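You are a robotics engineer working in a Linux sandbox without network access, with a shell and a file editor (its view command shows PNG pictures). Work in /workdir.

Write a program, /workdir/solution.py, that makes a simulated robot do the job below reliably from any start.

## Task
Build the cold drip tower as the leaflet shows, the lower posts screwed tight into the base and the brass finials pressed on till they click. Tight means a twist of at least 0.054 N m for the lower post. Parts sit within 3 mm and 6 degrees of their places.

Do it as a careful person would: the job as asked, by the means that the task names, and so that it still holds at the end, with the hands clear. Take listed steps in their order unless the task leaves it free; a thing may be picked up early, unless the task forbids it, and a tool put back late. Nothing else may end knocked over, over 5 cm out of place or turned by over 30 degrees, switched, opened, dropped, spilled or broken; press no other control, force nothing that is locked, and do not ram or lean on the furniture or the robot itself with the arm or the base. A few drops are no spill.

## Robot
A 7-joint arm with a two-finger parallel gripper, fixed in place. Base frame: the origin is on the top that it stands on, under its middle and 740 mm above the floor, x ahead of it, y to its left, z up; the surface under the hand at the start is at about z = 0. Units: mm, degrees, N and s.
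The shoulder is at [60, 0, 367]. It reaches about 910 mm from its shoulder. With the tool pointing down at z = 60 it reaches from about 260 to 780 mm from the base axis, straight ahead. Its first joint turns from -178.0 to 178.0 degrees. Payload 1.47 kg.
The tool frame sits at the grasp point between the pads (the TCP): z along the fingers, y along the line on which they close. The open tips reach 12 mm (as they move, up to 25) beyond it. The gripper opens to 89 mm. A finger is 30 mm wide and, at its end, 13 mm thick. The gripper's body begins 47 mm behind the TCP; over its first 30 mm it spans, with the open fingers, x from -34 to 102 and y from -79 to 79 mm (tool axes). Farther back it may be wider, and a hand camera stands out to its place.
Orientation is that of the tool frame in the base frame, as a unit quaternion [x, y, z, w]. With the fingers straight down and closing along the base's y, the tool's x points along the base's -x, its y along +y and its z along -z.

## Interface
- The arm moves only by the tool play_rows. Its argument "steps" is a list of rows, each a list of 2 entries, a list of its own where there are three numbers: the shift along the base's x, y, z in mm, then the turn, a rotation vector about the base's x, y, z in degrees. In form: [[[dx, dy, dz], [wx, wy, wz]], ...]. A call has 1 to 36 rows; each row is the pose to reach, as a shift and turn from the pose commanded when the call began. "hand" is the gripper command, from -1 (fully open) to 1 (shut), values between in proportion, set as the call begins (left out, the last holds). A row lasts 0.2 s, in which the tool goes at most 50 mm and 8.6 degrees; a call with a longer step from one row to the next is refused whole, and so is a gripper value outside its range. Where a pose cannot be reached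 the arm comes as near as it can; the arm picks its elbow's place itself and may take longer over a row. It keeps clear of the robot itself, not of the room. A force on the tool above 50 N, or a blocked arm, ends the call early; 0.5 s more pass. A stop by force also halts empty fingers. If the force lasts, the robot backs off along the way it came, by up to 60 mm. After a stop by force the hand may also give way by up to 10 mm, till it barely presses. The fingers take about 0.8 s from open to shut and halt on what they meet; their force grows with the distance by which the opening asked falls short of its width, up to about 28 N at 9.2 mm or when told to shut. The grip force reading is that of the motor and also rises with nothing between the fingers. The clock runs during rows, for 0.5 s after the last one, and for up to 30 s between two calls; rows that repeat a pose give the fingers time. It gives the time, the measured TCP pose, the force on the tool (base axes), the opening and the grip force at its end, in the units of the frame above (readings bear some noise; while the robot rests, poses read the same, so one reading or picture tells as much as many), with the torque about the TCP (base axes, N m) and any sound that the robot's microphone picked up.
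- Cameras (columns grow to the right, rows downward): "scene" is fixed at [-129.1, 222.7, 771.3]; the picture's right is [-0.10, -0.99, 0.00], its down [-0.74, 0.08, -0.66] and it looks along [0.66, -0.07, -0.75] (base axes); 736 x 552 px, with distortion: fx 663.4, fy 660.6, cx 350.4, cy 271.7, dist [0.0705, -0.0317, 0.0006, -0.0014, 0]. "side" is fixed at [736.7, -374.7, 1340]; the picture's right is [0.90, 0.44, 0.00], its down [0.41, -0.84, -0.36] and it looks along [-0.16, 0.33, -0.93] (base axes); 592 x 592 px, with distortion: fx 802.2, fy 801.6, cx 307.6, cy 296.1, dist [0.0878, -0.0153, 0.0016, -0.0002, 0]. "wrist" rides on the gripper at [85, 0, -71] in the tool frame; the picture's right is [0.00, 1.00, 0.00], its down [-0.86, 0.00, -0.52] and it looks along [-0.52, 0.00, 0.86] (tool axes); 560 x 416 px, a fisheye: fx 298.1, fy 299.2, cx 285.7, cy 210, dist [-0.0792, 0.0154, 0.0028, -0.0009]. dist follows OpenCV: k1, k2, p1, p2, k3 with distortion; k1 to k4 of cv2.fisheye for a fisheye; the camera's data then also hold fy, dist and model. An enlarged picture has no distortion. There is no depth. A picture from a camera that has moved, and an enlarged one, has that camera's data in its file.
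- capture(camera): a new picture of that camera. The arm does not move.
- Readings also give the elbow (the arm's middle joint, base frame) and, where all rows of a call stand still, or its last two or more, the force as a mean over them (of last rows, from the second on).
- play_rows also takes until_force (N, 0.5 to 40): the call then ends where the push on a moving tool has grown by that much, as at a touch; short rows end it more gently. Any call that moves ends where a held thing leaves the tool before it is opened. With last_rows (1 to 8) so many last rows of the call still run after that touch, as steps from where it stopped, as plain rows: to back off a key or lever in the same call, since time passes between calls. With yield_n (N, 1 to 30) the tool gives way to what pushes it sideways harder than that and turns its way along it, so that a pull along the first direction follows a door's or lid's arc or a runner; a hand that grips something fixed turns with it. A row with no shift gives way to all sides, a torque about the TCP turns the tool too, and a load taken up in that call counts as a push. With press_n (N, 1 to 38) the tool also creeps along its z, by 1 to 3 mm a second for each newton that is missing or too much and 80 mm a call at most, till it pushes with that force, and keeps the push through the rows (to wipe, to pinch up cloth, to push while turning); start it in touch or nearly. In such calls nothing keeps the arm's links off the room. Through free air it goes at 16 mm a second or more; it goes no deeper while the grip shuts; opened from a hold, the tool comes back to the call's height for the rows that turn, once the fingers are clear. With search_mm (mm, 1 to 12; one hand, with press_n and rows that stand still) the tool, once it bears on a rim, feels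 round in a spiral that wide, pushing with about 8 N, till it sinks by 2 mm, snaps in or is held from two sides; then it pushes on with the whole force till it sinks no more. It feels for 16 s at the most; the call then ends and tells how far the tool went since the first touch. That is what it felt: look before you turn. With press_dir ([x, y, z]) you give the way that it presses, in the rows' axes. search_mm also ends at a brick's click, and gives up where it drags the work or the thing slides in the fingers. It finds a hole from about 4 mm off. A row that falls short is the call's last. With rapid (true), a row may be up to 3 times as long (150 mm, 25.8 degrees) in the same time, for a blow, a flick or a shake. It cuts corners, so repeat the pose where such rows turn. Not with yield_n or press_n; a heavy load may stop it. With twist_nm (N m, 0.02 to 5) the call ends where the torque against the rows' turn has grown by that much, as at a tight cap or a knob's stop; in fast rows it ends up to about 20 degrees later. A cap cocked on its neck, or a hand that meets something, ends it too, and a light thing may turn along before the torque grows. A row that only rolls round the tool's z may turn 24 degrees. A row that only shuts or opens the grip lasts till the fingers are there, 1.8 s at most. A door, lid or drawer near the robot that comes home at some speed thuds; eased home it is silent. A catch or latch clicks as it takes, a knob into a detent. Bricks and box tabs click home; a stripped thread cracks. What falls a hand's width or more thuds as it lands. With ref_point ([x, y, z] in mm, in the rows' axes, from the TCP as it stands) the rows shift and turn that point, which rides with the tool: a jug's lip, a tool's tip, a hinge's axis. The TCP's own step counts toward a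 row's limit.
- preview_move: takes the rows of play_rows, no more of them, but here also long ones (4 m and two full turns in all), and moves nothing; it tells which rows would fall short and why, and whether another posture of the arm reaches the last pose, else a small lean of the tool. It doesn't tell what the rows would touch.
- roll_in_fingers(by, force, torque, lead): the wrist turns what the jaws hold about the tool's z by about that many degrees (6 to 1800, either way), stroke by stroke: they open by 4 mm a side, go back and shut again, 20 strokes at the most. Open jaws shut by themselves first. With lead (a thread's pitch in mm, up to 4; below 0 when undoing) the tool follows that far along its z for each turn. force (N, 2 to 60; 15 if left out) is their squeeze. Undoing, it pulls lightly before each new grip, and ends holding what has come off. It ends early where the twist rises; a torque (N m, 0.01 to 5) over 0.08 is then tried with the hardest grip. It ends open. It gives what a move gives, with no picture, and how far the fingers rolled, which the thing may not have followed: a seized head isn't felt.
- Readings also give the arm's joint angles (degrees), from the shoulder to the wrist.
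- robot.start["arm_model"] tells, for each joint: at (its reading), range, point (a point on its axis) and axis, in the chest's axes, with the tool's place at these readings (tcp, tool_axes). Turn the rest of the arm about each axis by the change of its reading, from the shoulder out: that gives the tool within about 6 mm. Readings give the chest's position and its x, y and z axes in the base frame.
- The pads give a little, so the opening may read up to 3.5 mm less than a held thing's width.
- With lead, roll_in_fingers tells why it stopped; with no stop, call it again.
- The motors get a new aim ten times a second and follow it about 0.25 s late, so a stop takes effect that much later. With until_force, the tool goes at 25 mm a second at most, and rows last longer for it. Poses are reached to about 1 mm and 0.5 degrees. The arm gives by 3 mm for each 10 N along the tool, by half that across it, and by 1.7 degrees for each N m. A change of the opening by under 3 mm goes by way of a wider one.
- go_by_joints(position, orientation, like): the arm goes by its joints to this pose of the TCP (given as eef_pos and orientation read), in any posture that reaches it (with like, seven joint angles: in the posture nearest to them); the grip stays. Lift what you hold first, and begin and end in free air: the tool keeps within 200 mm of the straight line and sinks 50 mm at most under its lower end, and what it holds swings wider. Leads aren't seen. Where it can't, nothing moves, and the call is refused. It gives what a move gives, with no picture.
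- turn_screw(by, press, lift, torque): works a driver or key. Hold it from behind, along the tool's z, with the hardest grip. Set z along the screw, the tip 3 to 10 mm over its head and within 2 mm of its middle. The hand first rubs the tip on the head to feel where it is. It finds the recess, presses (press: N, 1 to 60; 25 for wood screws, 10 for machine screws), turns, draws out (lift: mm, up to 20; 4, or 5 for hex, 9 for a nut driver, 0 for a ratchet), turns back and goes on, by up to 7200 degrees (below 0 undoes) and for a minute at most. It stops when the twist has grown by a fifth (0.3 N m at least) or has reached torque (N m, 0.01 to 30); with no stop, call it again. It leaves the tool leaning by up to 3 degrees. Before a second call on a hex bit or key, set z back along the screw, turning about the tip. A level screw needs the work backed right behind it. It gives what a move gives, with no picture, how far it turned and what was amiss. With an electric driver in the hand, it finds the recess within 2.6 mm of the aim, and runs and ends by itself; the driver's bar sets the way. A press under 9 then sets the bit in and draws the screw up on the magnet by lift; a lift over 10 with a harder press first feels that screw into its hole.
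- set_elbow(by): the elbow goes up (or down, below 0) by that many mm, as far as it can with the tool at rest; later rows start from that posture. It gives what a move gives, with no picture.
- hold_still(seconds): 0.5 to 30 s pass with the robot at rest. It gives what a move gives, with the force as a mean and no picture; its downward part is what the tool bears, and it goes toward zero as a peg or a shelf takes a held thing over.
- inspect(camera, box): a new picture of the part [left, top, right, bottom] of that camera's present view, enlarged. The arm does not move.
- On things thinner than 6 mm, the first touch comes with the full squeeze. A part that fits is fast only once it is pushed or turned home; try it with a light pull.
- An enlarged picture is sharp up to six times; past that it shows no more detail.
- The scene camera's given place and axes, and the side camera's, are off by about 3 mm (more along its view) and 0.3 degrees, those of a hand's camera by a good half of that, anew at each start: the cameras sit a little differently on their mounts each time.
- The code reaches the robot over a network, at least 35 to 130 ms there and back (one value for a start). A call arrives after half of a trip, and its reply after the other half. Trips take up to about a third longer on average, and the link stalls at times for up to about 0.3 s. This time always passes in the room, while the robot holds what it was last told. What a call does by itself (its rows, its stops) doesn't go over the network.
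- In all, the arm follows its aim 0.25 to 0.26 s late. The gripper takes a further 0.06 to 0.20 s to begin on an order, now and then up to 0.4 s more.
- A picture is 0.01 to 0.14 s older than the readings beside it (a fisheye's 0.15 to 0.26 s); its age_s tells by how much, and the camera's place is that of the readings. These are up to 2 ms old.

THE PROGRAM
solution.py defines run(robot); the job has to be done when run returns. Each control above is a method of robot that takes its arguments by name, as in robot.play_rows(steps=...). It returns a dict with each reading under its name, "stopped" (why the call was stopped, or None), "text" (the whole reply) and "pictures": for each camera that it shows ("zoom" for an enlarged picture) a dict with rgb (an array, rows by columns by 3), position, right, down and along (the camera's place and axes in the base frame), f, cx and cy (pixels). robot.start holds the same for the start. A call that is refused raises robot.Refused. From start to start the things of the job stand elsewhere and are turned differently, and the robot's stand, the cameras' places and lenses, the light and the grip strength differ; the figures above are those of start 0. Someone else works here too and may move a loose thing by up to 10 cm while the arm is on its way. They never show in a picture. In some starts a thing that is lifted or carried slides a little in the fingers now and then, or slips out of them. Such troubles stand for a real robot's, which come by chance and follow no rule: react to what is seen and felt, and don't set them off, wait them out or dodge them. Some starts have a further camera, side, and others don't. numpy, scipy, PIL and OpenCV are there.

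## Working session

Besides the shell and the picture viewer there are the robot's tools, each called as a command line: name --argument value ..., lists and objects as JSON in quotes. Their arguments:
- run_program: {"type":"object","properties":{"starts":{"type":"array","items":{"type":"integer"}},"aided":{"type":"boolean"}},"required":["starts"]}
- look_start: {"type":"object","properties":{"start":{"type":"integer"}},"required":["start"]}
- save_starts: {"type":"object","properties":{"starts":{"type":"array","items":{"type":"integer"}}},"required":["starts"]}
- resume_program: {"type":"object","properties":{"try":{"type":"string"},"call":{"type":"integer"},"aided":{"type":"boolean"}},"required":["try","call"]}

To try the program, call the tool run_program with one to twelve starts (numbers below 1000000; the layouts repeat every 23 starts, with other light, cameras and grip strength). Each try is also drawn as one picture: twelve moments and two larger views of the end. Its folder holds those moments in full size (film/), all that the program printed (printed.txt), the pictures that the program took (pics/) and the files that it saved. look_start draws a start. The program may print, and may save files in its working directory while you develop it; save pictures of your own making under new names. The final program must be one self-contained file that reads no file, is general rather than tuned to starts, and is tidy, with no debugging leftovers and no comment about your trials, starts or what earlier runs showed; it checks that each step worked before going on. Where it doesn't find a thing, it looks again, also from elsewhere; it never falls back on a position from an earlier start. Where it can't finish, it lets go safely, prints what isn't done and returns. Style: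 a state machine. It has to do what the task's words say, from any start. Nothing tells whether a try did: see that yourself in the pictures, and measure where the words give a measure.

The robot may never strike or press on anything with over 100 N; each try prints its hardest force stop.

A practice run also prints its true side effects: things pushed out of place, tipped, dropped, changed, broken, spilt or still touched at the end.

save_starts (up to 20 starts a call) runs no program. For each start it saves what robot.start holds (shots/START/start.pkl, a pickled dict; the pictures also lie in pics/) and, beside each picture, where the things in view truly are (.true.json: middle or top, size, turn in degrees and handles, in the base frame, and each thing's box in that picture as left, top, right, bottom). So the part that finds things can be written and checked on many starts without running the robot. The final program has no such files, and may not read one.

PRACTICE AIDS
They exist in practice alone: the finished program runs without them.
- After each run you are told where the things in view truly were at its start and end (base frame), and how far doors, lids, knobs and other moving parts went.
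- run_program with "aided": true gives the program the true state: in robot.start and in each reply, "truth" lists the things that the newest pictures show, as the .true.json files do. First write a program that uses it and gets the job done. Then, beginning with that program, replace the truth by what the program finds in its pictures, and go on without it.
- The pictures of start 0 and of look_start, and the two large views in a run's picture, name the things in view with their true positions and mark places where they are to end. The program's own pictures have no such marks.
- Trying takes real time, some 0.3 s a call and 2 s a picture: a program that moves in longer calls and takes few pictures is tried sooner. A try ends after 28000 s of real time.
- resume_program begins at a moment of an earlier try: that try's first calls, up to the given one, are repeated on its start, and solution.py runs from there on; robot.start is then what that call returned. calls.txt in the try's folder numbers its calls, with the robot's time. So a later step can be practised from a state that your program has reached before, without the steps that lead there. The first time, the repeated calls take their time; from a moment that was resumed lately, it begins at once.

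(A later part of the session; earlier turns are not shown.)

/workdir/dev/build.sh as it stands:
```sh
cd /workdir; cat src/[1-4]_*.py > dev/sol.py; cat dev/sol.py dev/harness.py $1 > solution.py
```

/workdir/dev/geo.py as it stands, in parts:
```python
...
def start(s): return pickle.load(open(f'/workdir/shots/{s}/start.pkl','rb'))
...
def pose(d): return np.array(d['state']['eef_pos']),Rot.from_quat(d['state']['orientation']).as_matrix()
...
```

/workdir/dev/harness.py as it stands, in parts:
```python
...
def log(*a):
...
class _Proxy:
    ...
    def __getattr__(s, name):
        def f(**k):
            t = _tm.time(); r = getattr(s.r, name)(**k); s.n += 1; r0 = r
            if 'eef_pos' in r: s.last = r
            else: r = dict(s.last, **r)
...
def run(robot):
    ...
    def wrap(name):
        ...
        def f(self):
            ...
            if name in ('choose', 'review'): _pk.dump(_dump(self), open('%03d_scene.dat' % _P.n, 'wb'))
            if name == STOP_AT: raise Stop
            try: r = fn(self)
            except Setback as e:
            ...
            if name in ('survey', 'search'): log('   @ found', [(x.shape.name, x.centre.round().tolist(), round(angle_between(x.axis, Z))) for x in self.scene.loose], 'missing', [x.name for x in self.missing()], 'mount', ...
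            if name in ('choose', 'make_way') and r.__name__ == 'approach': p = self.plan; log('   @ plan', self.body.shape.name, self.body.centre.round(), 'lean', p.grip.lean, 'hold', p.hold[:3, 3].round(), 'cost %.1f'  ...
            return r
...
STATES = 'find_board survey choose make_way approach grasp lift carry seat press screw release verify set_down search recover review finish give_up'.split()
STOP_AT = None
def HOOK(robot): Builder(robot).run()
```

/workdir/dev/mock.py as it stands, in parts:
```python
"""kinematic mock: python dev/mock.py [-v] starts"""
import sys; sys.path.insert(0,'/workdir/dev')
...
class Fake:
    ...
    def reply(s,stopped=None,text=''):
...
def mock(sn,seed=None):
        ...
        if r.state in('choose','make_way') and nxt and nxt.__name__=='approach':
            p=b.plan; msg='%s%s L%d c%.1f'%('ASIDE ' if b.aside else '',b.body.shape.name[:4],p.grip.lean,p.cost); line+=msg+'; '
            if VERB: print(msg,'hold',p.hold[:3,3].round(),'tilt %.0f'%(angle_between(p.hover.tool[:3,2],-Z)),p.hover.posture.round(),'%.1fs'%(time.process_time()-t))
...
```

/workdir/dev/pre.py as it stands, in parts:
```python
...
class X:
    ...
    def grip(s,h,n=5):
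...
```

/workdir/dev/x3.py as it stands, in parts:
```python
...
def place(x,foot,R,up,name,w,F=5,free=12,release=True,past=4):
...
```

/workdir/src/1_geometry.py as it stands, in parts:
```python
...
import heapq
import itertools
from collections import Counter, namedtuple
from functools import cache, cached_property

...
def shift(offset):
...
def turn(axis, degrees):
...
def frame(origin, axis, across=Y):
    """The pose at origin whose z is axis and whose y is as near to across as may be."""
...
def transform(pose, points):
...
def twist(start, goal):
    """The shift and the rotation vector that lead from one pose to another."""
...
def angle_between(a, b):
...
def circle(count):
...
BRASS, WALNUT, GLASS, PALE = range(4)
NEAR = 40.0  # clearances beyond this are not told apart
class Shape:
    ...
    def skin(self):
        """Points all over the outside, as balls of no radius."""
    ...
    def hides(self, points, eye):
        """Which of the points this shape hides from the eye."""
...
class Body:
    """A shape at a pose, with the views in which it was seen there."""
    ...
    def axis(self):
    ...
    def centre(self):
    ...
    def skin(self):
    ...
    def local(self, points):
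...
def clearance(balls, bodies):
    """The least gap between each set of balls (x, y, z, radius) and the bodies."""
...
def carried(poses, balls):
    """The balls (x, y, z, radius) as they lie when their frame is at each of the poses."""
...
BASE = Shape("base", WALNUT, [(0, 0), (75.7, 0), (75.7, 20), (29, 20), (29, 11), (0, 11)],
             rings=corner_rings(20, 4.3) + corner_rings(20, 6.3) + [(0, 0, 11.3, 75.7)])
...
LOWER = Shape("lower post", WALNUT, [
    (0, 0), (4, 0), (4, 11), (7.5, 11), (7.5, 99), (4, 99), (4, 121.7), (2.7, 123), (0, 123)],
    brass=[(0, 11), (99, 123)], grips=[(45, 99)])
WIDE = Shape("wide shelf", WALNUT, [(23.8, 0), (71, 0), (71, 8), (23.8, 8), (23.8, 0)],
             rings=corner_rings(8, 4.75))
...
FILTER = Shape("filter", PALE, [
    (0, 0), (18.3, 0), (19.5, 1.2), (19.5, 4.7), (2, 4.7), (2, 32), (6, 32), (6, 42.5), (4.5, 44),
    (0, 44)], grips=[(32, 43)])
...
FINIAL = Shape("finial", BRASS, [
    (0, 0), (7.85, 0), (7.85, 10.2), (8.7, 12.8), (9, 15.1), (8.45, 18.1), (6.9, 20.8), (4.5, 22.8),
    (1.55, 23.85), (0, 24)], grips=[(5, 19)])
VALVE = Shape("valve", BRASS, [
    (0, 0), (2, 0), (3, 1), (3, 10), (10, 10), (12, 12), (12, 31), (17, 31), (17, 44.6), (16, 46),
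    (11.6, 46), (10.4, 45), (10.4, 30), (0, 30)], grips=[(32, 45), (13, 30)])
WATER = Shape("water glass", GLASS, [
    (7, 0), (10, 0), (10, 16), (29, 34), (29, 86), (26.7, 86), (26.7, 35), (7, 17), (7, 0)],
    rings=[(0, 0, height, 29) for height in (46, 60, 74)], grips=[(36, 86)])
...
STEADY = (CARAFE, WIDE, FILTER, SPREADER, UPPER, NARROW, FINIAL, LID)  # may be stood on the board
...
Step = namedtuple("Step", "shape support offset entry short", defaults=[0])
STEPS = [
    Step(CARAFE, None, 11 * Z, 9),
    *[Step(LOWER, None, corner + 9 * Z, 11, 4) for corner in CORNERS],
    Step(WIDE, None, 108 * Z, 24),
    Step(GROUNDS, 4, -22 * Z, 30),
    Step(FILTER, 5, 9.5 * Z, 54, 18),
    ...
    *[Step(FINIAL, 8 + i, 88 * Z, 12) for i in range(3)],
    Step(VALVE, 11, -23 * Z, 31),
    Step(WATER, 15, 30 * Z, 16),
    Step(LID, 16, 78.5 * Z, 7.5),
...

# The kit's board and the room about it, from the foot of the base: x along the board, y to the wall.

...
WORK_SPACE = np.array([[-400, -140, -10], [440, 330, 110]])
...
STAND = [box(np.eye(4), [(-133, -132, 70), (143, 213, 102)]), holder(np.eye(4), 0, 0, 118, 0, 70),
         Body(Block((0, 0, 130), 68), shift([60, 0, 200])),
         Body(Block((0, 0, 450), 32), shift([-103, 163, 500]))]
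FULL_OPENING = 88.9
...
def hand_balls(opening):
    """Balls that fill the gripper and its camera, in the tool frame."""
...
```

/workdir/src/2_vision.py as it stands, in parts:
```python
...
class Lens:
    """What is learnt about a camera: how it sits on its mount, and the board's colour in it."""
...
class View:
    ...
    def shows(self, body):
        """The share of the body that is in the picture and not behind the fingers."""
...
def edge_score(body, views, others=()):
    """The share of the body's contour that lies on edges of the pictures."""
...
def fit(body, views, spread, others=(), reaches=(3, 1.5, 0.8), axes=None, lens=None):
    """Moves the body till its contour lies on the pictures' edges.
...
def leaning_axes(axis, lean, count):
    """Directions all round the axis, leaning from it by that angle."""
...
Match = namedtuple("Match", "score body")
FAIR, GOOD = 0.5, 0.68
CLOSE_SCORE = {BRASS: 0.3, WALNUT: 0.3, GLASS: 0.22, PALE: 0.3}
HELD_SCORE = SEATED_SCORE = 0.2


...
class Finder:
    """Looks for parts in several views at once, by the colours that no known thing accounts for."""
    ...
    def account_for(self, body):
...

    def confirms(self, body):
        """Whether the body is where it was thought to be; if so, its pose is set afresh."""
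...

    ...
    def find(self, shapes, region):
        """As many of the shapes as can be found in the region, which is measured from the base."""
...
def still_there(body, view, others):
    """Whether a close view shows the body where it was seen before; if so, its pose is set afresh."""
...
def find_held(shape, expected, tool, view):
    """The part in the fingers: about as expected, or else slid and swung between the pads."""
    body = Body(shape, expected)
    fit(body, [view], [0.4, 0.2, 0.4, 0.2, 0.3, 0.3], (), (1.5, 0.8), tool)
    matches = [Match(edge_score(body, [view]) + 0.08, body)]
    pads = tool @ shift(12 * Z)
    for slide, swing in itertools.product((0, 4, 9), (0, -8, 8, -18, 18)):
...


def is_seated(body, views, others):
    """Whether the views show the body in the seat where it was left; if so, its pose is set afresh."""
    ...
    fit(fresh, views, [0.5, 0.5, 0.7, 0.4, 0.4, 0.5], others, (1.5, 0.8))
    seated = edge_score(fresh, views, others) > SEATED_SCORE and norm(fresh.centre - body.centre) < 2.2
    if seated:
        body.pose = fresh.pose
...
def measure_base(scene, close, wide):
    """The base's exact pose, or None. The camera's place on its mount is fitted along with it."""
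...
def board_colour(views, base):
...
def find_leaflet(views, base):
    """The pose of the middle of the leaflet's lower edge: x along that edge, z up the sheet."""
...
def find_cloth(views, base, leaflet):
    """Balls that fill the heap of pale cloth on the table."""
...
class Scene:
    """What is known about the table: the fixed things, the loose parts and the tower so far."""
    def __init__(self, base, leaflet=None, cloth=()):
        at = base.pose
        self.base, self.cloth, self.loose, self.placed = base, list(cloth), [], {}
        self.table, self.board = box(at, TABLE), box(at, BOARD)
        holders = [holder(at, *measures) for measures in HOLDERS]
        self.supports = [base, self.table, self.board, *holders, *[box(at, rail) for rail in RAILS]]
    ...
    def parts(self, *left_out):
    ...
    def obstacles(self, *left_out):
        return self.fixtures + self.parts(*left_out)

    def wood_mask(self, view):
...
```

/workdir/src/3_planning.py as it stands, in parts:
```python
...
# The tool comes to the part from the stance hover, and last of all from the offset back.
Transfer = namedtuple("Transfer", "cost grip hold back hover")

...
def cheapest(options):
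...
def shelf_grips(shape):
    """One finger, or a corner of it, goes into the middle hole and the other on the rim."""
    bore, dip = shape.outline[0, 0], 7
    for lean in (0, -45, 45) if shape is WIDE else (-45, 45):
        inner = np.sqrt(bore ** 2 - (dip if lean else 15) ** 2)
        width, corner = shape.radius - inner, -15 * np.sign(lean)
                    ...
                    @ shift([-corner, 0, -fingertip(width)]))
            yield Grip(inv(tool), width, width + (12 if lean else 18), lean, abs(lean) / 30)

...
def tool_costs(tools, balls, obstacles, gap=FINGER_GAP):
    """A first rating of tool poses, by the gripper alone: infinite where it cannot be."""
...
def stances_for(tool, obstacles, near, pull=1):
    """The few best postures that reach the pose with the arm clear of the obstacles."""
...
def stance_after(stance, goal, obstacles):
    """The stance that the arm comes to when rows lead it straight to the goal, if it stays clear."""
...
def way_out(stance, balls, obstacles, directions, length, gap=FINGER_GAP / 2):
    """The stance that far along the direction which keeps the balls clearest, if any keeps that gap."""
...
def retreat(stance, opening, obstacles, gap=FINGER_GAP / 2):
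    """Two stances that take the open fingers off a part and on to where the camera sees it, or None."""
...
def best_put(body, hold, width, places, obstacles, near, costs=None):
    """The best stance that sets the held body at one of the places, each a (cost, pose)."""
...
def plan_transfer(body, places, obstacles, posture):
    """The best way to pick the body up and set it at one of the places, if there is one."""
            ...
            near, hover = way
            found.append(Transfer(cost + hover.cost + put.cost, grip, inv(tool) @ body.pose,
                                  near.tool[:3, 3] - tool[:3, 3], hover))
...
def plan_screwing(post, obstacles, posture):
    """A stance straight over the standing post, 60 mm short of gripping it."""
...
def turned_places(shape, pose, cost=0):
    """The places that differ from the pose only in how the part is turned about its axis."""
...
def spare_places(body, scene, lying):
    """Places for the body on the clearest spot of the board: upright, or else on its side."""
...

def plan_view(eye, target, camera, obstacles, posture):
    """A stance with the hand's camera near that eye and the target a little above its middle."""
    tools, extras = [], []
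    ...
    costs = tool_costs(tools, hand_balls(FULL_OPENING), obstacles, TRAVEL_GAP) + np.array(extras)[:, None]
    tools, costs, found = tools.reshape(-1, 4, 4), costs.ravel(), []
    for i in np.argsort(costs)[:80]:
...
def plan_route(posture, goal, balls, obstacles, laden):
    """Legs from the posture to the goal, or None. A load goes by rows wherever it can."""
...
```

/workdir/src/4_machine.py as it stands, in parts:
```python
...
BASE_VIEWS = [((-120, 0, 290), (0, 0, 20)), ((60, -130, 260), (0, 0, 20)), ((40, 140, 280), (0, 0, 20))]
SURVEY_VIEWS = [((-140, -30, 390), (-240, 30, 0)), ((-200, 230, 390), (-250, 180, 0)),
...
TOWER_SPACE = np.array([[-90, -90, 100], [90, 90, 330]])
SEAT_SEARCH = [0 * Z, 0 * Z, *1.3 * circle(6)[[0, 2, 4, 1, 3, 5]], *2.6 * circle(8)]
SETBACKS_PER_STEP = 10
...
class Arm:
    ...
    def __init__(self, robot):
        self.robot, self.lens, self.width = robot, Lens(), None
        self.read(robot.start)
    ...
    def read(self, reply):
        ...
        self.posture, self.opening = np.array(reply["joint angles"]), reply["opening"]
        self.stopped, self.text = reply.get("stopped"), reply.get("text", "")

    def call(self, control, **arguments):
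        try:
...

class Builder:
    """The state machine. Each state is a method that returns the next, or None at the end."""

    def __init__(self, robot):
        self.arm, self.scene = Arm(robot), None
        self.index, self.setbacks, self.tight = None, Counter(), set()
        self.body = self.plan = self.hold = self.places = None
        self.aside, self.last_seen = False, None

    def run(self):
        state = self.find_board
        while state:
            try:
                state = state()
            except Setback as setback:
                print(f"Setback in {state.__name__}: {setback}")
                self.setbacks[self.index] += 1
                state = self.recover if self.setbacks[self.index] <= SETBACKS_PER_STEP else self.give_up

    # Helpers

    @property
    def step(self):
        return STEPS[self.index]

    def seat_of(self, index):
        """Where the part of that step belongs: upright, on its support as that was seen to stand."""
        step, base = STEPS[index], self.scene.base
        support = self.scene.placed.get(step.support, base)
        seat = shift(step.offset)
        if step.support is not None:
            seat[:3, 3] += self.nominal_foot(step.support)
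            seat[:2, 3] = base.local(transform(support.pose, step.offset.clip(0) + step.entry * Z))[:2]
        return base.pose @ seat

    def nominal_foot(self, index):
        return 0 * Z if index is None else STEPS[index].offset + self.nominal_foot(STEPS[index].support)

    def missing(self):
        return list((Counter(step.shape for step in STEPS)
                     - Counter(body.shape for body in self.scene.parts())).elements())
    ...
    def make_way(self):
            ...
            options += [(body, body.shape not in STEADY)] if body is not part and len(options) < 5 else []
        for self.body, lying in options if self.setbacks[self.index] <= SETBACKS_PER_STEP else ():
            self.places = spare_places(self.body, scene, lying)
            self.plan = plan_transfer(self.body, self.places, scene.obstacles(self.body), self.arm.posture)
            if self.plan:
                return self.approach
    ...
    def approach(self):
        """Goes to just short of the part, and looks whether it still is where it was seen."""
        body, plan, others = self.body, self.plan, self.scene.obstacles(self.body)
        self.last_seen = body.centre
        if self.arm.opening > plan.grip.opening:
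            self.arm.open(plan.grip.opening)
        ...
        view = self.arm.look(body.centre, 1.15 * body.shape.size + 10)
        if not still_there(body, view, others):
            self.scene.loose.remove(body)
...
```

View /workdir/tmp/m.png

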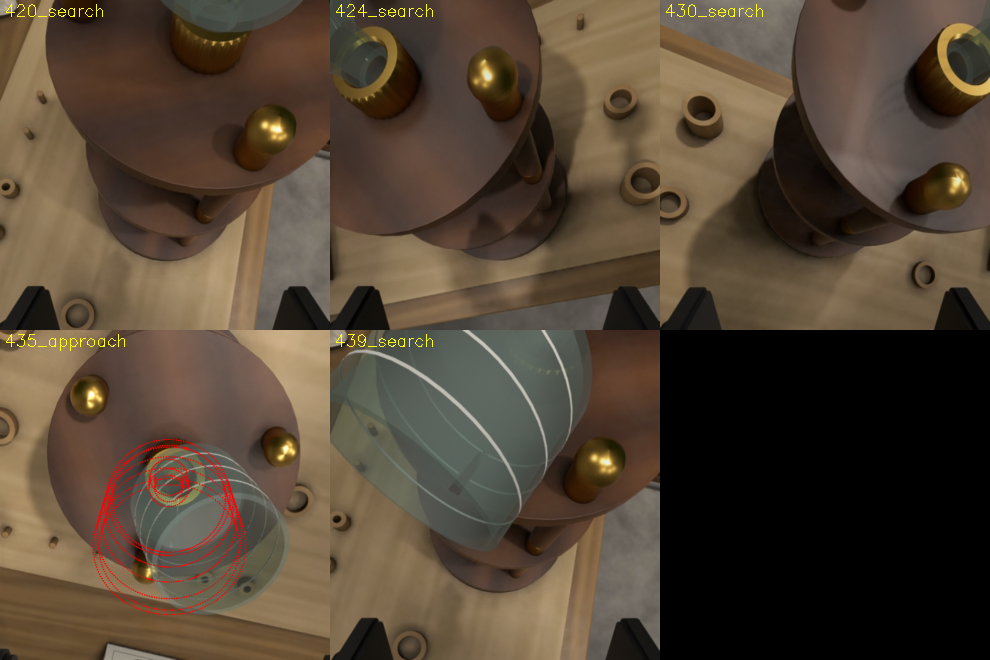

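```bash
cd /workdir; python - <<'E'
def sub(p,pairs):
    s=open(p).read()
    for a,b in pairs:
        assert s.count(a)==1,(p,a,s.count(a))
        s=s.replace(a,b)
    open(p,'w').write(s)
sub('src/1_geometry.py',[
('''    (0, 0), (7.85, 0), (7.85, 10.2), (8.7, 12.8), (9, 15.1), (8.45, 18.1), (6.9, 20.8), (4.5, 22.8),
    (1.55, 23.85), (0, 24)]''','''    (0, 0), (8, 0), (8, 11), (8.85, 13.3), (9.1, 15.3), (8.65, 18.1), (7.35, 20.65), (5.35, 22.65),
    (2.8, 23.95), (0, 24.4)]'''),
('''(12, 12), (12, 31), (17, 31), (17, 44.6), (16, 46),
    (11.6, 46), (10.4, 45), (10.4, 30), (0, 30)], grips=[(32, 45), (13, 30)])''','''(12, 12), (12, 30.3), (17, 30.3), (17, 44.6), (16, 46),
    (11.6, 46), (10.4, 45), (10.4, 32), (0, 32)], grips=[(32, 45), (13, 29)])'''),
('Step(VALVE, 11, -23 * Z, 31)','Step(VALVE, 11, -22 * Z, 30)'),
('Step(WATER, 15, 30 * Z, 16)','Step(WATER, 15, 32 * Z, 14)'),
])
sub('src/2_vision.py',[
('''CLOSE_SCORE = {BRASS: 0.3, WALNUT: 0.3, GLASS: 0.22, PALE: 0.3}
HELD_SCORE = SEATED_SCORE = 0.2
''','''CLOSE_SCORE = {BRASS: 0.45, WALNUT: 0.45, GLASS: 0.33, PALE: 0.45}  # least edge scores in a close view
'''),
('''    fit(body, [view], [0.4, 0.2, 0.4, 0.2, 0.3, 0.3], (), (1.5, 0.8), tool)
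    matches = [Match(edge_score(body, [view]) + 0.08, body)]
''','''    sight = frame(body.centre, body.centre - view.eye, tool[:3, 1])
    fit(body, [view], [0.7, 0.7, 1.5, 0.2, 0.3, 0.2], (), (2, 1.2, 0.8), sight)
    matches = [Match(edge_score(body, [view]) + 0.08, body)]
    body.pose = shift(-transform(inv(sight), body.centre)[2] * sight[:3, 2]) @ body.pose
'''),
('''    seated = edge_score(fresh, views, others) > SEATED_SCORE and norm(fresh.centre - body.centre) < 2.2
''','''    seated = (edge_score(fresh, views, others) > CLOSE_SCORE[body.shape.material]
              and norm(fresh.centre - body.centre) < 2.2)
'''),
('''        self.base, self.cloth, self.loose, self.placed = base, list(cloth), [], {}
''','''        self.base, self.cloth, self.loose, self.placed = base, list(cloth), [], {}
        self.doubted = []  # parts that are kept clear of until they have been looked for
'''),
('''        return self.fixtures + self.parts(*left_out)
''','''        return self.fixtures + self.doubted + self.parts(*left_out)

    def doubt(self, body):
        self.loose.remove(body)
        self.doubted.append(body)

    def tower_height(self):
        tops = [self.base.local(body.centre)[2] + body.shape.height / 2 for body in self.placed.values()]
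        return max(tops, default=0)
'''),
])
sub('src/3_planning.py',[
('''    bore, dip = shape.outline[0, 0], 7
    for lean in (0, -45, 45) if shape is WIDE else (-45, 45):
''','''    bore = shape.outline[0, 0]
    for dip, lean in itertools.product((7, 5.5), (0, -45, 45) if shape is WIDE else (-45, 45)):
'''),
('lean, abs(lean) / 30)','lean, abs(lean) / 30 + 7 - dip)'),
('''def plan_view(eye, target, camera, obstacles, posture):
    """A stance with the hand's camera near that eye and the target a little above its middle."""''','''def plan_view(eye, target, camera, obstacles, posture, upright):
    """A stance with the hand's camera near that eye and the target a little above its middle.

    With upright, the wrist turns as far as is needed for the fingers to point down.
    """'''),
('''    tools, costs, found = tools.reshape''','''    costs += upright * (angle_between(tools[..., :3, 2], -Z) / 15) ** 2
    tools, costs, found = tools.reshape'''),
])
s=open('src/4_machine.py').read()
a=s.index('class Builder:')
head=s[:a]
head=head.replace("SEAT_SEARCH = [0 * Z, 0 * Z, *1.3 * circle(6)[[0, 2, 4, 1, 3, 5]], *2.6 * circle(8)]","SEAT_SEARCH = [transform(turn(Z, 137.5 * k), 0.45 * np.sqrt(max(0, k - 1)) * X) for k in range(30)]")
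head=head.replace("self.robot, self.lens, self.width = robot, Lens(), None","self.robot, self.lens, self.width, self.clicked = robot, Lens(), None, False")
head=head.replace('''reply.get("stopped"), reply.get("text", "")
''','''reply.get("stopped"), reply.get("text", "")
        self.clicked |= bool(re.search("heard:.*(snap|click)", self.text))
''')
body='''class Builder:
    """The state machine. Each state is a method that returns the next, or None at the end."""

    def __init__(self, robot):
        self.arm, self.scene = Arm(robot), None
        self.index, self.setbacks = None, Counter()  # the leaflet's step, and each step's setbacks
        self.body = self.plan = self.hold = None  # the part at hand, and its pose in the tool frame
        self.places = self.place = None  # where that part may go, and where it is going
        self.aside, self.shifted = False, []  # whether it only goes aside, and what has gone aside
        self.last_seen = None  # where to look first for a part that has gone astray

    def run(self):
        state = self.find_board
        while state:
            try:
                state = state()
            except Setback as setback:
                print(f"Setback in {state.__name__}: {setback}")
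                self.setbacks[self.index] += 1
                state = self.recover if self.setbacks[self.index] <= SETBACKS_PER_STEP + 1 else self.give_up

    # Helpers

    @property
    def step(self):
        return STEPS[self.index]

    def seat_of(self, index):
        """Where the part of that step belongs: upright, on its support as that was seen to stand."""
        step, base = STEPS[index], self.scene.base
        seat = shift(nominal_foot(index))
        if step.support is not None:
            mouth = step.offset.clip(0) + step.entry * Z
            seat[:2, 3] = base.local(transform(self.scene.placed[step.support].pose, mouth))[:2]
        return base.pose @ seat

    def is_in_seat(self, body):
        """Whether the body stands in the seat of the present step, though perhaps not yet fast."""
        off = body.centre - Body(body.shape, self.seat_of(self.index)).centre
        lean = angle_between(body.axis * np.sign(body.axis[2]) if len(body.shape.holes) else body.axis, Z)
        return norm(off[:2]) < 2.5 and abs(off[2]) < (6 if body.shape in (LOWER, FINIAL) else 2.2) and lean < 5

    def missing(self):
        return list((Counter(step.shape for step in STEPS)
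                     - Counter(body.shape for body in self.scene.parts())).elements())

    def obstacles(self):
        return self.scene.obstacles(self.body if self.arm.holds() else None)

    def balls(self):
        """Balls that fill the hand and what it holds, in the tool frame."""
        hand = hand_balls(self.arm.opening)
        return np.r_[hand, carried(self.hold, self.body.shape.skin)] if self.arm.holds() else hand

    def go(self, stance, opening=None):
        """Takes the arm to the stance, with what it holds, and there sets the fingers' opening."""
        route = stance and plan_route(self.arm.posture, stance, self.balls(), self.obstacles(), self.arm.holds())
        if not route:
            raise Setback("there is no clear way")
        self.arm.travel(route)
        if opening and abs(opening - self.arm.opening) > 3:
            self.arm.open(opening)

    def view_from(self, eye, target, radius, upright=False):
        stance = plan_view(eye, target, self.arm.camera, self.obstacles(), self.arm.posture, upright)
        self.go(stance, FULL_OPENING)
        return self.arm.look(target, radius)

    def views_of(self, layout, radius, upright=False):
        raised = np.array([0.35 * self.scene.tower_height() * Z, 0 * Z])
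        return [self.view_from(*transform(self.scene.base.pose, pair + raised), radius, upright) for pair in layout]

    def views_round(self, target, radius, height, spread, count=3):
        eyes = target + height * Z - spread * circle(count) @ self.scene.base.pose[:3, :3].T
        return [self.view_from(eye, target, radius) for eye in eyes]

    def tower_views(self):
        top = self.scene.tower_height()
        return self.views_round(transform(self.scene.base.pose, top / 2 * Z), 110 + top / 3, 200 + top / 6, 250, 4)

    def take_stock(self, views, regions):
        """Brings the list of loose parts up to date with the views."""
        scene = self.scene
        finder = Finder(views, scene, scene.inlays + list(scene.placed.values()))
        for body in list(scene.loose):
            if sum(finder.sees(body, view) for view in views) >= 2 and not finder.confirms(body):
                scene.loose.remove(body)
            else:
                finder.account_for(body)
        for region in regions:
            scene.loose += finder.find(self.missing(), region)

    def withdraw(self):
        """Takes the open fingers off the part."""
        arm = self.arm
        way = retreat(arm.stance, arm.opening, self.scene.obstacles(), -NEAR)
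        if not way:
            raise Setback("there is no way to draw the hand back")
        arm.line(way[0].tool, 12)
        arm.line(way[1].tool, 35)

    def see_hold(self):
        """Looks how the part lies in the fingers now."""
        arm, shape = self.arm, self.body.shape
        expected = arm.tool @ self.hold
        view = arm.look(Body(shape, expected).centre, 1.1 * shape.size + 10)
        score, body = find_held(shape, expected, arm.tool, view)
        if not arm.holds() or score < CLOSE_SCORE[shape.material]:
            raise Setback("the part is not seen in the fingers")
        self.hold = inv(arm.tool) @ body.pose

    def height_over_place(self):
        return (self.arm.tool @ self.hold)[2, 3] - self.place[2, 3]

    def settle(self, body):
        """Notes that the part at hand now stands there on its own."""
        self.scene.loose.remove(self.body)
        self.scene.loose.append(body)
        self.body, self.last_seen = body, body.centre

    def let_go(self, body):
        self.arm.open(self.arm.opening + 9)
        self.settle(body)
        self.withdraw()

    def lower_anywhere(self):
        """Lowers what the hand holds till it bears on something, and lets go."""
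        while self.arm.aim[2, 3] > 0 and not self.arm.feel(shift(-100 * Z) @ self.arm.aim, 3):
            pass
        self.let_go(Body(self.body.shape, self.arm.tool @ self.hold))

    # States

    def find_board(self):
        """Finds the board in the scene camera, and failing that from other places as well."""
        arm, views = self.arm, []
        for bearing in (None, -15, -55, 25):
            if bearing is not None:
                arm.line(shift(max(0, 330 - arm.aim[2, 3]) * Z) @ arm.aim)
                lookout = turn(Z, bearing) @ shift([400, 0, 330]) @ turn(Y, 160) @ turn(Z, 180)
                arm.swing(stances_for(lookout, STAND, arm.posture)[0].posture)
                views.append(arm.look(transform(lookout, 350 * Z - 70 * X), 270))
            views.append(arm.overview())
            score, base = find_board(views)
            if score > 0.45:
                self.scene = Scene(base)
                return self.survey
        raise Setback("the board is not to be seen")

    def survey(self):
        """Measures the base, learns how the hand's camera sits, and finds all that is on the table."""
        scene, lens = self.scene, self.arm.lens
        close, wide = self.views_of(BASE_VIEWS, 110, upright=True), self.views_of(SURVEY_VIEWS, 225)
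        lens.board_colour = board_colour(wide, scene.base)
        base = measure_base(scene, close, wide)
        if base is None:
            raise Setback("the base is not where it seemed to be")
        leaflet = find_leaflet(wide, base)
        self.scene = Scene(base, leaflet, find_cloth(wide, base, leaflet))
        self.take_stock(wide + close, [WORK_SPACE])
        return self.choose

    def choose(self):
        """Picks the leaflet's next step, a part for it, and a way to bring that to its seat."""
        scene, arm = self.scene, self.arm
        self.index = next((i for i in range(len(STEPS)) if i not in scene.placed), None)
        if self.index is None:
            return self.review
        shape, self.aside = self.step.shape, False
        bodies = [body for body in scene.loose if body.shape is shape]
        if not bodies:
            raise Setback(f"no {shape.name} has been found")
        seated = [body for body in bodies if self.is_in_seat(body)]
        if seated and shape not in (LOWER, FINIAL):
            self.body = seated[0]
            return self.verify
        self.places = turned_places(shape, self.seat_of(self.index) @ shift(self.step.short * Z))
        plans = [plan_transfer(body, self.places, scene.obstacles(body), arm.posture) for body in seated or bodies]
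        self.plan = cheapest(filter(None, plans))
        if not self.plan:
            return self.make_way
        self.body = (seated or bodies)[plans.index(self.plan)]
        return self.approach

    def make_way(self):
        """Sets the part down so that it can be gripped better, or else moves a neighbour aside."""
        scene, self.aside = self.scene, True
        self.setbacks[self.index] += 1
        part = next(body for body in scene.loose if body.shape is self.step.shape)
        options = [(part, False)] if part.shape in STEADY else []
        options += [(part, True)] if part.axis[2] < 0.8 else []
        seat = self.seat_of(self.index)[:3, 3]
        others = [body for body in scene.loose if body is not part and body not in self.shifted]
        for body in sorted(others, key=lambda b: min(norm(b.centre - part.centre), norm(b.centre - seat)))[:3]:
            options.append((body, body.shape not in STEADY))
        for self.body, lying in options if self.setbacks[self.index] <= SETBACKS_PER_STEP else ():
            self.places = spare_places(self.body, scene, lying)
            self.plan = plan_transfer(self.body, self.places, scene.obstacles(self.body), self.arm.posture)
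            if self.plan:
                return self.approach
        self.last_seen = part.centre
        raise Setback(f"the {part.shape.name} cannot be gripped")

    def approach(self):
        """Goes to just short of the part, and looks whether it still is where it was seen."""
        body, plan, others = self.body, self.plan, self.scene.obstacles(self.body)
        self.last_seen = body.centre
        if self.arm.opening > plan.grip.opening:
            self.arm.open(plan.grip.opening)
        self.go(plan.hover, plan.grip.opening)
        view = self.arm.look(body.centre, 1.15 * body.shape.size + 10)
        if not still_there(body, view, others):
            self.scene.doubt(body)
            raise Setback(f"the {body.shape.name} is not where it was seen")
        return self.grasp

    def grasp(self):
        arm, body, plan = self.arm, self.body, self.plan
        tool = body.pose @ inv(plan.hold)
        arm.line(shift(plan.back) @ tool, 35)
        if arm.feel(tool, 5, 5):
            raise Setback(f"the fingers met something on their way to the {body.shape.name}")
        if not arm.shut(plan.grip.width):
            arm.open(plan.grip.opening)
            raise Setback(f"the fingers missed the {body.shape.name}")
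        landing = transform(inv(arm.tool), tool[:3, 3])
        self.hold, arm.clicked = shift(landing * [1, 0, 1]) @ plan.hold, False
        if not self.aside and self.is_in_seat(body):
            self.place = self.seat_of(self.index)
            return self.screw if body.shape is LOWER else self.press
        return self.lift

    def lift(self):
        """Takes the part out of where it lies, and on up over the other parts."""
        arm, body = self.arm, self.body
        directions = [Z, body.axis * np.sign(body.axis[2]), *leaning_axes(Z, 30, 8), *leaning_axes(Z, 75, 8)]
        lifted = way_out(arm.stance, self.balls(), self.obstacles(), directions, 40, -NEAR)
        if not lifted:
            raise Setback(f"the {body.shape.name} cannot be lifted")
        arm.line(lifted.tool, 10)
        lowest = carried(arm.aim, self.balls())[:, 2].min()
        raised = lowest < 90 and way_out(arm.stance, self.balls(), self.obstacles(), [Z], 105 - lowest, 3)
        if raised:
            arm.line(raised.tool)
        return self.carry

    def carry(self):
        """Brings the part to just over its place, and there looks how it lies in the fingers."""
        arm, height = self.arm, 35 if self.aside else self.step.entry - self.step.short + 22
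        for _ in range(3):
            put = best_put(self.body, self.hold, arm.opening, self.places, self.obstacles(), arm.posture)
            if not put:
                break
            self.place = put.tool @ self.hold
            self.go(stance_after(put, shift(height * Z) @ put.tool, self.obstacles()))
            self.see_hold()
            tool = self.place @ inv(self.hold)
            room = tool_costs(tool[None], hand_balls(arm.opening + 6), self.obstacles(), 0)[0] < np.inf
            if room and np.abs(twist(put.tool, tool)).max() < 8:
                return self.set_down if self.aside else self.seat
        raise Setback(f"the {self.body.shape.name} cannot be brought to its place as it is held")

    def seat(self):
        """Lowers the part into its seat; where it lands on the rim, tries again all round."""
        arm, step = self.arm, self.step
        beyond, arm.clicked = 0 if step.shape is FILTER else 3.5, False
        for attempt, offset in enumerate(SEAT_SEARCH):
            goal = shift(offset) @ self.place @ inv(self.hold)
            arm.line(shift((step.entry - step.short + 4) * Z) @ goal, 10)
            arm.feel(shift(-beyond * Z) @ goal, 4)
            if attempt % 8 == 0 and self.height_over_place() > 2 and not arm.clicked:
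                self.see_hold()
            if self.height_over_place() < (6 if step.shape is FINIAL else 2):
                return {LOWER: self.screw, FINIAL: self.press}.get(step.shape, self.release)
        raise Setback(f"the {step.shape.name} does not go into its seat")

    def press(self):
        """Presses the finial on till it clicks. One that does not give at all has clicked before."""
        arm = self.arm
        for force in (8, 14, 20):
            if not arm.clicked:
                arm.feel(shift(-(5 + force / 3) * Z) @ arm.aim, force, 1.5)
        if not arm.clicked and self.height_over_place() > 1.5:
            raise Setback("the finial does not click")
        return self.release

    def screw(self):
        """Screws the lower post in till it is tight, holding it from straight above."""
        arm, scene = self.arm, self.scene
        post = Body(LOWER, self.place)
        if angle_between(self.hold[:3, 2], -Z) > 2 or norm(transform(self.hold, 90 * Z)[:2]) > 1.5:
            self.let_go(post)
            self.go(plan_screwing(post, scene.obstacles(), arm.posture), 28)
            if arm.feel(shift(-60 * Z) @ arm.aim, 5, 5):
                raise Setback("the fingers met something on their way to the post")
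        else:
            self.settle(post)
        if not any(arm.roll(1500, 0.08) for _ in range(3)) or not any(arm.roll(90, 0.11) for _ in range(2)):
            raise Setback("the post does not come tight")
        post.pose = self.seat_of(self.index)
        self.withdraw()
        return self.verify

    def release(self):
        self.let_go(Body(self.step.shape, self.place @ shift(-self.step.short * Z)))
        return self.verify

    def verify(self):
        """Looks whether the part sits in its seat: from here, and in doubt from all round."""
        body, scene = self.body, self.scene
        views = [self.arm.look(body.centre, 1.15 * body.shape.size + 10)]
        if not is_seated(body, views, scene.obstacles(body)):
            views = self.views_round(body.centre, body.shape.size + 25, 220, 170)
            if not is_seated(body, views, scene.obstacles(body)):
                scene.doubt(body)
                raise Setback(f"the {body.shape.name} does not sit in its seat")
        scene.loose.remove(body)
        scene.placed[self.index] = body
        return self.choose

    def set_down(self):
        """Sets the part down out of the way and lets go of it."""
        arm = self.arm
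        goal = self.place @ inv(self.hold)
        arm.line(shift(8 * Z) @ goal, 10)
        arm.feel(shift(-6 * Z) @ goal, 2)
        self.let_go(Body(self.body.shape, arm.tool @ self.hold))
        self.shifted.append(self.body)
        return self.search

    def search(self):
        """Looks round where a part was last seen, and over the whole table if any is still missing."""
        scene = self.scene
        if self.setbacks[self.index] > SETBACKS_PER_STEP:
            return self.give_up
        spot = None if self.last_seen is None else scene.base.local(self.last_seen) * [1, 1, 0]
        at_tower = spot is not None and norm(spot) < 130 and scene.placed
        if spot is not None and not at_tower:
            region = np.clip(spot + [[-140, -140, -99], [140, 140, 199]], *WORK_SPACE)
            height = max(290, scene.tower_height() + 320 - norm(spot))
            self.take_stock(self.views_round(transform(scene.base.pose, spot + 20 * Z), 150, height, 120), [region])
        if at_tower:
            self.take_stock(self.tower_views(), [TOWER_SPACE, WORK_SPACE])
        if self.missing():
            self.take_stock(self.views_of(SURVEY_VIEWS, 225), [WORK_SPACE])
        if self.missing() and scene.placed and not at_tower:
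            self.take_stock(self.tower_views(), [TOWER_SPACE, WORK_SPACE])
        self.last_seen, scene.doubted = None, []
        return self.choose

    def recover(self):
        """After a setback: frees the hand without harm, then looks at the table afresh."""
        arm, scene = self.arm, self.scene
        if scene is None or scene.unseen:
            return self.find_board
        if arm.holds():
            self.aside, shape = True, self.body.shape
            spare = [spare_places(self.body, scene, lying) for lying in (False, True) if lying or shape in STEADY]
            for self.places in [*spare[:-1], turned_places(shape, self.body.pose), spare[-1]]:
                if best_put(self.body, self.hold, arm.opening, self.places, self.obstacles(), arm.posture):
                    return self.lift
            self.lower_anywhere()
        elif arm.width is not None:
            arm.width, self.last_seen = None, transform(arm.tool, 0 * Z)
            scene.doubt(self.body)
        if clearance(carried(arm.aim, hand_balls(arm.opening)), scene.obstacles()) < 10:
            self.withdraw()
        return self.search

    def review(self):
        """Looks at the finished tower from all round."""
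        views = self.tower_views()
        return self.finish

    def finish(self):
        print("The tower is built.")

    def give_up(self):
        """Lets go safely and tells what is left."""
        try:
            if self.arm.holds():
                self.lower_anywhere()
        except Setback as setback:
            print(f"The hand could not be cleared: {setback}")
        placed = self.scene.placed if self.scene else {}
        print("Not done:", ", ".join(step.shape.name for i, step in enumerate(STEPS) if i not in placed))


def run(robot):
    Builder(robot).run()
'''
open('src/4_machine.py','w').write(head+body)
sub('src/1_geometry.py',[('import itertools\n','import itertools\nimport re\n'),
('''# The kit's board and the room''','''
def nominal_foot(index):
    return 0 * Z if index is None else STEPS[index].offset + nominal_foot(STEPS[index].support)


# The kit's board and the room''')])
sub('src/2_vision.py',[('''    def confirms(self, body):''','''    def sees(self, body, view):
        """Whether the body is in the view, and not behind the tower."""
        points = body.skin[::5, :3]
        hidden = [other.shape.hides(other.local(points), other.local(view.eye)) for other in self.scene.placed.values()]
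        return view.shows(body) > 0.7 and np.mean(np.any(hidden, 0)) < 0.3

    def confirms(self, body):''')])
s=open('src/4_machine.py').read()
s=s.replace('''        self.plan = cheapest(filter(None, plans))
        if not self.plan:
            return self.make_way
        self.body = (seated or bodies)[plans.index(self.plan)]
        return self.approach
''','''        self.plan = cheapest(filter(None, plans))
        return self.approach if self.plan else self.make_way
''').replace('''        for self.body, lying in options if self.setbacks[self.index] <= SETBACKS_PER_STEP else ():
            self.places = spare_places(self.body, scene, lying)
            self.plan = plan_transfer(self.body, self.places, scene.obstacles(self.body), self.arm.posture)
''','''        for body, lying in options if self.setbacks[self.index] <= SETBACKS_PER_STEP else ():
            self.places = spare_places(body, scene, lying)
            self.plan = plan_transfer(body, self.places, scene.obstacles(body), self.arm.posture)
''').replace('''        body, plan, others = self.body, self.plan, self.scene.obstacles(self.body)
        self.last_seen = body.centre
''','''        plan, body = self.plan, self.plan.body
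        self.body, self.last_seen = body, body.centre
''').replace("still_there(body, view, others)","still_there(body, view, self.scene.obstacles(body))")
open('src/4_machine.py','w').write(s)
sub('src/3_planning.py',[('"cost grip hold back hover"','"cost body grip hold back hover"'),('put.cost, grip, inv(tool)','put.cost, body, grip, inv(tool)')])
sub('dev/harness.py',[("log('   @ plan', self.body.shape.name, self.body.centre.round(),","log('   @ plan', p.body.shape.name, p.body.centre.round(), 'T%.0f' % angle_between(p.body.axis, Z),"),
("            if name == STOP_AT: raise Stop\n","            if name == STOP_AT or _P.t > MAX_T: print('dev stop'); raise Stop\n"),
("STOP_AT = None\n","STOP_AT = None; MAX_T = 2000; SETBACKS_PER_STEP = 5\n"),
("            t = _tm.time(); r = getattr(s.r, name)(**k); s.n += 1; r0 = r\n","""            try: r = getattr(s.r, name)(**k)
            except s.Refused as e:
                log('   REFUSED', name, e, np.round(s.last['joint angles']), {a: np.round(b) for a, b in k.items() if a in ('position', 'like')}); raise
            s.n += 1; r0 = r
"""),
])
sub('dev/mock.py',[("b.body.shape.name[:4],p.grip.lean","p.body.shape.name[:4],p.grip.lean")])
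E
cat > dev/h_ref.py <<'E'
def HOOK(robot):
    log('cwd', _os.getcwd())
    if abs(robot.start['eef_pos'][0] - 354.6) > .2 or abs(robot.start['eef_pos'][1] - 383.3) > .2: return Builder(robot).run()
    arm = Arm(robot); rng = np.random.default_rng(1); sc = Scene(Body(BASE, shift([540, 21, 12]))); obs = sc.obstacles(); n = 0
    while n < 220:
        p = np.array([rng.uniform(150, 620), rng.uniform(-450, 150), rng.uniform(190, 400)])
        T = frame(p, transform(turn(Z, rng.uniform(0, 360)) @ turn(Y, 180 - rng.uniform(10, 92)), Z)) @ turn(Z, rng.uniform(0, 360))
        if tool_costs(T[None], hand_balls(88), obs, 20)[0] == np.inf: continue
        S = stances_for(T, obs, arm.posture)
        if not S or (S[0].posture[3] < 150 and abs(S[0].posture[5] - 40) < 70 and rng.random() < .8): continue
        R = plan_route(arm.posture, S[0], hand_balls(88), obs, False)
        if not R or len(R) > 2: continue
        for st, rows in R:
            n += 1; q0 = arm.posture
            try:
                arm.travel([(st, rows)]); log('OK', rows, q0.round().tolist(), st.posture.round().tolist(), arm.posture.round().tolist(), _P.t)
            except Setback as e:
                log('NO', rows, q0.round().tolist(), st.posture.round().tolist(), e); break
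E
sh dev/build.sh dev/h_ref.py; export OMP_NUM_THREADS=1; timeout 280 python dev/mock.py -s 4 2>&1 | cut -c1-400
```

```text
The tower is built.
4 cara L0 c0.3; lowe L0 c0.2; lowe L0 c0.3; lowe L0 c0.3; wide L0 c0.7; grou L-75 c4.5; filt L0 c4.0; spre L0 c2.1; uppe L0 c0.2; uppe L0 c0.4; uppe L0 c0.6; narr L45 c4.6; fini L0 c1.9; fini L0 c2.9; fini L-75 c6.2; valv L-60 c5.7; wate L0 c0.8; lid L30 c3.7;  | placed 18 sim 779 calls 263 pics 58 cpu 155
```

run_program --starts '[0,25,27,29]' --aided true

```text
start 0: the program ran to its end; ended at 1099 s after 221 calls; force stops 0; side effects: none; picture: runs/026_start0/film.png
truly, at the start (base frame, mm): upper post middle [575.0, 193.0, 62.0], turned 0.0 degrees; upper post middle [625.0, 193.0, 62.0], turned 0.0 degrees; upper post middle [675.0, 193.0, 62.0], turned 0.0 degrees; wide holed shelf middle [250.0, 11.0, 30.0], turned 0.0 degrees; narrow holed shelf middle [830.0, 11.0, 30.0], turned 0.0 degrees; small glass carafe middle [376.0, 5.0, 46.0], turned 178.0 degrees; grounds glass middle [390.0, 83.0, 46.0], turned 0.0 degrees; ceramic filter middle [296.0, 122.0, 34.0], turned 108.0 degrees; drip spreader middle [244.0, 205.0, 23.0], turned 118.0 degrees; brass drip valve middle [535.0, 149.0, 35.0], turned -90.0 degrees; water glass middle [649.0, 267.0, 43.0], turned -93.0 degrees; walnut tower lid middle [845.0, 184.0, 27.0], turned 43.0 degrees; lower post middle [405.0, 193.0, 76.0], turned 0.0 degrees; brass finial middle [361.0, 232.0, 24.0], turned 35.0 degrees; lower post middle [455.0, 193.0, 76.0], turned 0.0 degrees; brass finial middle [527.0, 227.0, 24.0], turned 116.0 degrees
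truly, at the end (base frame, mm): upper post middle [575.0, 193.0, 62.0], turned 0.0 degrees; upper post middle [625.0, 193.0, 62.0], turned 0.0 degrees; upper post middle [675.0, 193.0, 62.0], turned 0.0 degrees; wide holed shelf middle [250.0, 11.0, 30.0], turned 0.0 degrees; narrow holed shelf middle [830.0, 11.0, 30.0], turned 0.0 degrees; small glass carafe middle [376.0, 5.0, 46.0], turned 178.0 degrees; grounds glass middle [390.0, 83.0, 46.0], turned 0.0 degrees; ceramic filter middle [296.0, 122.0, 34.0], turned 108.0 degrees; drip spreader middle [244.0, 205.0, 23.0], turned 118.0 degrees; brass drip valve middle [535.0, 149.0, 35.0], turned -90.0 degrees; water glass middle [649.0, 267.0, 43.0], turned -93.0 degrees; walnut tower lid middle [845.0, 184.0, 27.0], turned 43.0 degrees; lower post middle [405.0, 193.0, 76.0], turned 0.0 degrees; brass finial middle [361.0, 232.0, 24.0], turned 35.0 degrees; lower post middle [455.0, 193.0, 76.0], turned 0.0 degrees; brass finial middle [527.0, 227.0, 24.0], turned 116.0 degrees
sim 1099 real 1473 cpu 479

start 25: the program ran to its end; ended at 777 s after 288 calls; force stops 0; side effects: none; picture: runs/026_start25/film.png
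truly, at the start (base frame, mm): upper post middle [575.0, 193.0, 62.0], turned 0.0 degrees; upper post middle [625.0, 193.0, 62.0], turned 0.0 degrees; upper post middle [675.0, 193.0, 62.0], turned 0.0 degrees; wide holed shelf middle [250.0, 11.0, 30.0], turned 0.0 degrees; narrow holed shelf middle [830.0, 11.0, 30.0], turned 0.0 degrees; small glass carafe middle [398.0, -64.0, 46.0], turned 30.0 degrees; grounds glass middle [397.0, 117.0, 43.0], turned -44.0 degrees; ceramic filter middle [205.0, 231.0, 34.0], turned 102.0 degrees; drip spreader middle [343.0, 224.0, 23.0], turned -59.0 degrees; brass drip valve middle [495.0, 310.0, 23.0], turned -170.0 degrees; water glass middle [679.0, -68.0, 55.0], turned 74.0 degrees; walnut tower lid middle [747.0, 183.0, 27.0], turned -26.0 degrees; lower post middle [405.0, 193.0, 76.0], turned 0.0 degrees; brass finial middle [441.0, 33.0, 24.0], turned 87.0 degrees; lower post middle [455.0, 193.0, 76.0], turned 0.0 degrees; brass finial middle [702.0, 59.0, 24.0], turned -45.0 degrees
truly, at the end (base frame, mm): upper post middle [539.0, 79.0, 178.0], turned 0.0 degrees; upper post middle [490.0, -8.0, 178.0], turned -15.0 degrees; upper post middle [590.0, -8.0, 178.0], turned 15.0 degrees; wide holed shelf middle [539.0, 21.0, 124.0], turned 0.0 degrees; narrow holed shelf middle [540.0, 21.0, 212.0], turned 120.0 degrees; small glass carafe middle [540.0, 22.0, 57.0], turned 60.0 degrees; grounds glass middle [539.0, 22.0, 130.0], turned -58.0 degrees; ceramic filter middle [539.0, 22.0, 130.0], turned 61.0 degrees; drip spreader middle [539.0, 22.0, 166.0], turned -89.0 degrees; brass drip valve middle [495.0, 310.0, 23.0], turned -170.0 degrees; water glass middle [679.0, -68.0, 55.0], turned 74.0 degrees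; walnut tower lid middle [747.0, 183.0, 27.0], turned -26.0 degrees; lower post middle [590.0, -8.0, 83.0], turned -73.0 degrees; brass finial middle [441.0, 33.0, 24.0], turned 87.0 degrees; lower post middle [490.0, -8.0, 83.0], turned 17.0 degrees; brass finial middle [702.0, 59.0, 24.0], turned -45.0 degrees
Setback in release: there is no way to draw the hand back
Setback in recover: there is no way to draw the hand back
Setback in recover: there is no way to draw the hand back
Setback in recover: there is no way to draw the hand back
Setback in recover: there is no way to draw the hand back
Setback in recover: there is no way to draw the hand back
Setback in recover: there is no way to draw the hand back
Not done: narrow shelf, finial, finial, finial, valve, water glass, lid
sim 777 real 1479 cpu 130

start 27: the program ran to its end; ended at 1016 s after 383 calls; force stops 0; side effects: none; picture: runs/026_start27/film.png
truly, at the start (base frame, mm): upper post middle [575.0, 193.0, 62.0], turned 0.0 degrees; upper post middle [625.0, 193.0, 62.0], turned 0.0 degrees; upper post middle [675.0, 193.0, 62.0], turned 0.0 degrees; wide holed shelf middle [250.0, 11.0, 30.0], turned 0.0 degrees; narrow holed shelf middle [830.0, 11.0, 30.0], turned 0.0 degrees; small glass carafe middle [393.0, -53.0, 46.0], turned 121.0 degrees; grounds glass middle [299.0, 301.0, 27.0], turned -5.0 degrees; ceramic filter middle [416.0, 242.0, 34.0], turned 159.0 degrees; drip spreader middle [209.0, 228.0, 23.0], turned -54.0 degrees; brass drip valve middle [624.0, 280.0, 14.0], turned -33.0 degrees; water glass middle [681.0, 129.0, 55.0], turned -22.0 degrees; walnut tower lid middle [822.0, 201.0, 27.0], turned -119.0 degrees; lower post middle [405.0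, 193.0, 76.0], turned 0.0 degrees; brass finial middle [395.0, 25.0, 24.0], turned 121.0 degrees; lower post middle [455.0, 193.0, 76.0], turned 0.0 degrees; brass finial middle [479.0, -91.0, 12.0], turned 83.0 degrees
truly, at the end (base frame, mm): upper post middle [539.0, 78.0, 178.0], turned 0.0 degrees; upper post middle [490.0, -9.0, 178.0], turned -15.0 degrees; upper post middle [591.0, -9.0, 178.0], turned -45.0 degrees; wide holed shelf middle [539.0, 20.0, 124.0], turned 0.0 degrees; narrow holed shelf middle [828.0, 11.0, 30.0], turned 0.0 degrees; small glass carafe middle [539.0, 20.0, 57.0], turned 137.0 degrees; grounds glass middle [540.0, 20.0, 130.0], turned 8.0 degrees; ceramic filter middle [539.0, 20.0, 130.0], turned 79.0 degrees; drip spreader middle [540.0, 20.0, 166.0], turned -118.0 degrees; brass drip valve middle [624.0, 280.0, 14.0], turned -33.0 degrees; water glass middle [681.0, 129.0, 55.0], turned -22.0 degrees; walnut tower lid middle [822.0, 201.0, 27.0], turned -119.0 degrees; lower post middle [590.0, -8.0, 83.0], turned -67.0 degrees; brass finial middle [395.0, 25.0, 24.0], turned 121.0 degrees; lower post middle [490.0, -9.0, 83.0], turned 18.0 degrees; brass finial middle [479.0, -91.0, 12.0], turned 83.0 degrees
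Setback in seat: the part is not seen in the fingers
Setback in seat: the part is not seen in the fingers
Setback in carry: the filter cannot be brought to its place as it is held
Setback in lift: the narrow shelf cannot be lifted
Setback in lift: the narrow shelf cannot be lifted
Setback in lift: the narrow shelf cannot be lifted
Setback in lift: the narrow shelf cannot be lifted
Setback in lift: the narrow shelf cannot be lifted
Setback in lift: the narrow shelf cannot be lifted
Setback in lift: the narrow shelf cannot be lifted
The hand could not be cleared: there is no way to draw the hand back
Not done: narrow shelf, finial, finial, finial, valve, water glass, lid
sim 1016 real 1823 cpu 202

start 29: the program ran to its end; ended at 662 s after 209 calls; force stops 0; side effects: none; picture: runs/026_start29/film.png
truly, at the start (base frame, mm): upper post middle [543.0, -270.0, 62.0], turned -45.0 degrees; upper post middle [578.0, -305.0, 62.0], turned -45.0 degrees; upper post middle [614.0, -341.0, 62.0], turned -45.0 degrees; wide holed shelf middle [185.0, -169.0, 30.0], turned -45.0 degrees; narrow holed shelf middle [595.0, -579.0, 30.0], turned -45.0 degrees; small glass carafe middle [232.0, -290.0, 46.0], turned -152.0 degrees; grounds glass middle [346.0, -131.0, 44.0], turned 135.0 degrees; ceramic filter middle [452.0, -84.0, 28.0], turned 152.0 degrees; drip spreader middle [255.0, 40.0, 20.0], turned 165.0 degrees; brass drip valve middle [467.0, -527.0, 35.0], turned -13.0 degrees; water glass middle [631.0, -257.0, 43.0], turned -100.0 degrees; walnut tower lid middle [735.0, -457.0, 27.0], turned 102.0 degrees; lower post middle [423.0, -150.0, 76.0], turned -45.0 degrees; brass finial middle [388.0, -62.0, 24.0], turned 57.0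 degrees; lower post middle [458.0, -185.0, 76.0], turned -45.0 degrees; brass finial middle [385.0, -518.0, 12.0], turned 119.0 degrees
truly, at the end (base frame, mm): upper post middle [543.0, -270.0, 62.0], turned -45.0 degrees; upper post middle [578.0, -305.0, 62.0], turned -45.0 degrees; upper post middle [614.0, -341.0, 62.0], turned -45.0 degrees; wide holed shelf middle [397.0, -367.0, 124.0], turned -45.0 degrees; narrow holed shelf middle [595.0, -579.0, 30.0], turned -45.0 degrees; small glass carafe middle [396.0, -366.0, 57.0], turned -136.0 degrees; grounds glass middle [395.0, -191.0, 39.0], turned 164.0 degrees; ceramic filter middle [453.0, -83.0, 28.0], turned 152.0 degrees; drip spreader middle [255.0, 41.0, 19.0], turned 165.0 degrees; brass drip valve middle [467.0, -527.0, 35.0], turned -13.0 degrees; water glass middle [631.0, -257.0, 43.0], turned -100.0 degrees; walnut tower lid middle [735.0, -457.0, 27.0], turned 102.0 degrees; lower post middle [411.0, -423.0, 83.0], turned -88.0 degrees; brass finial middle [387.0, -62.0, 24.0], turned 57.0 degrees; lower post middle [341.0, -352.0, 83.0], turned -27.0 degrees; brass finial middle [385.0, -518.0, 12.0], turned 119.0 degrees
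Setback in grasp: the fingers met something on their way to the grounds glass
Setback in approach: go_by_joints was refused: it found no way there; nothing moved
Setback in approach: go_by_joints was refused: it found no way there; nothing moved
Setback in approach: go_by_joints was refused: it found no way there; nothing moved
Setback in approach: go_by_joints was refused: it found no way there; nothing moved
Setback in approach: go_by_joints was refused: it found no way there; nothing moved
Not done: grounds glass, filter, spreader, upper post, upper post, upper post, narrow shelf, finial, finial, finial, valve, water glass, lid
sim 662 real 1101 cpu 161
```

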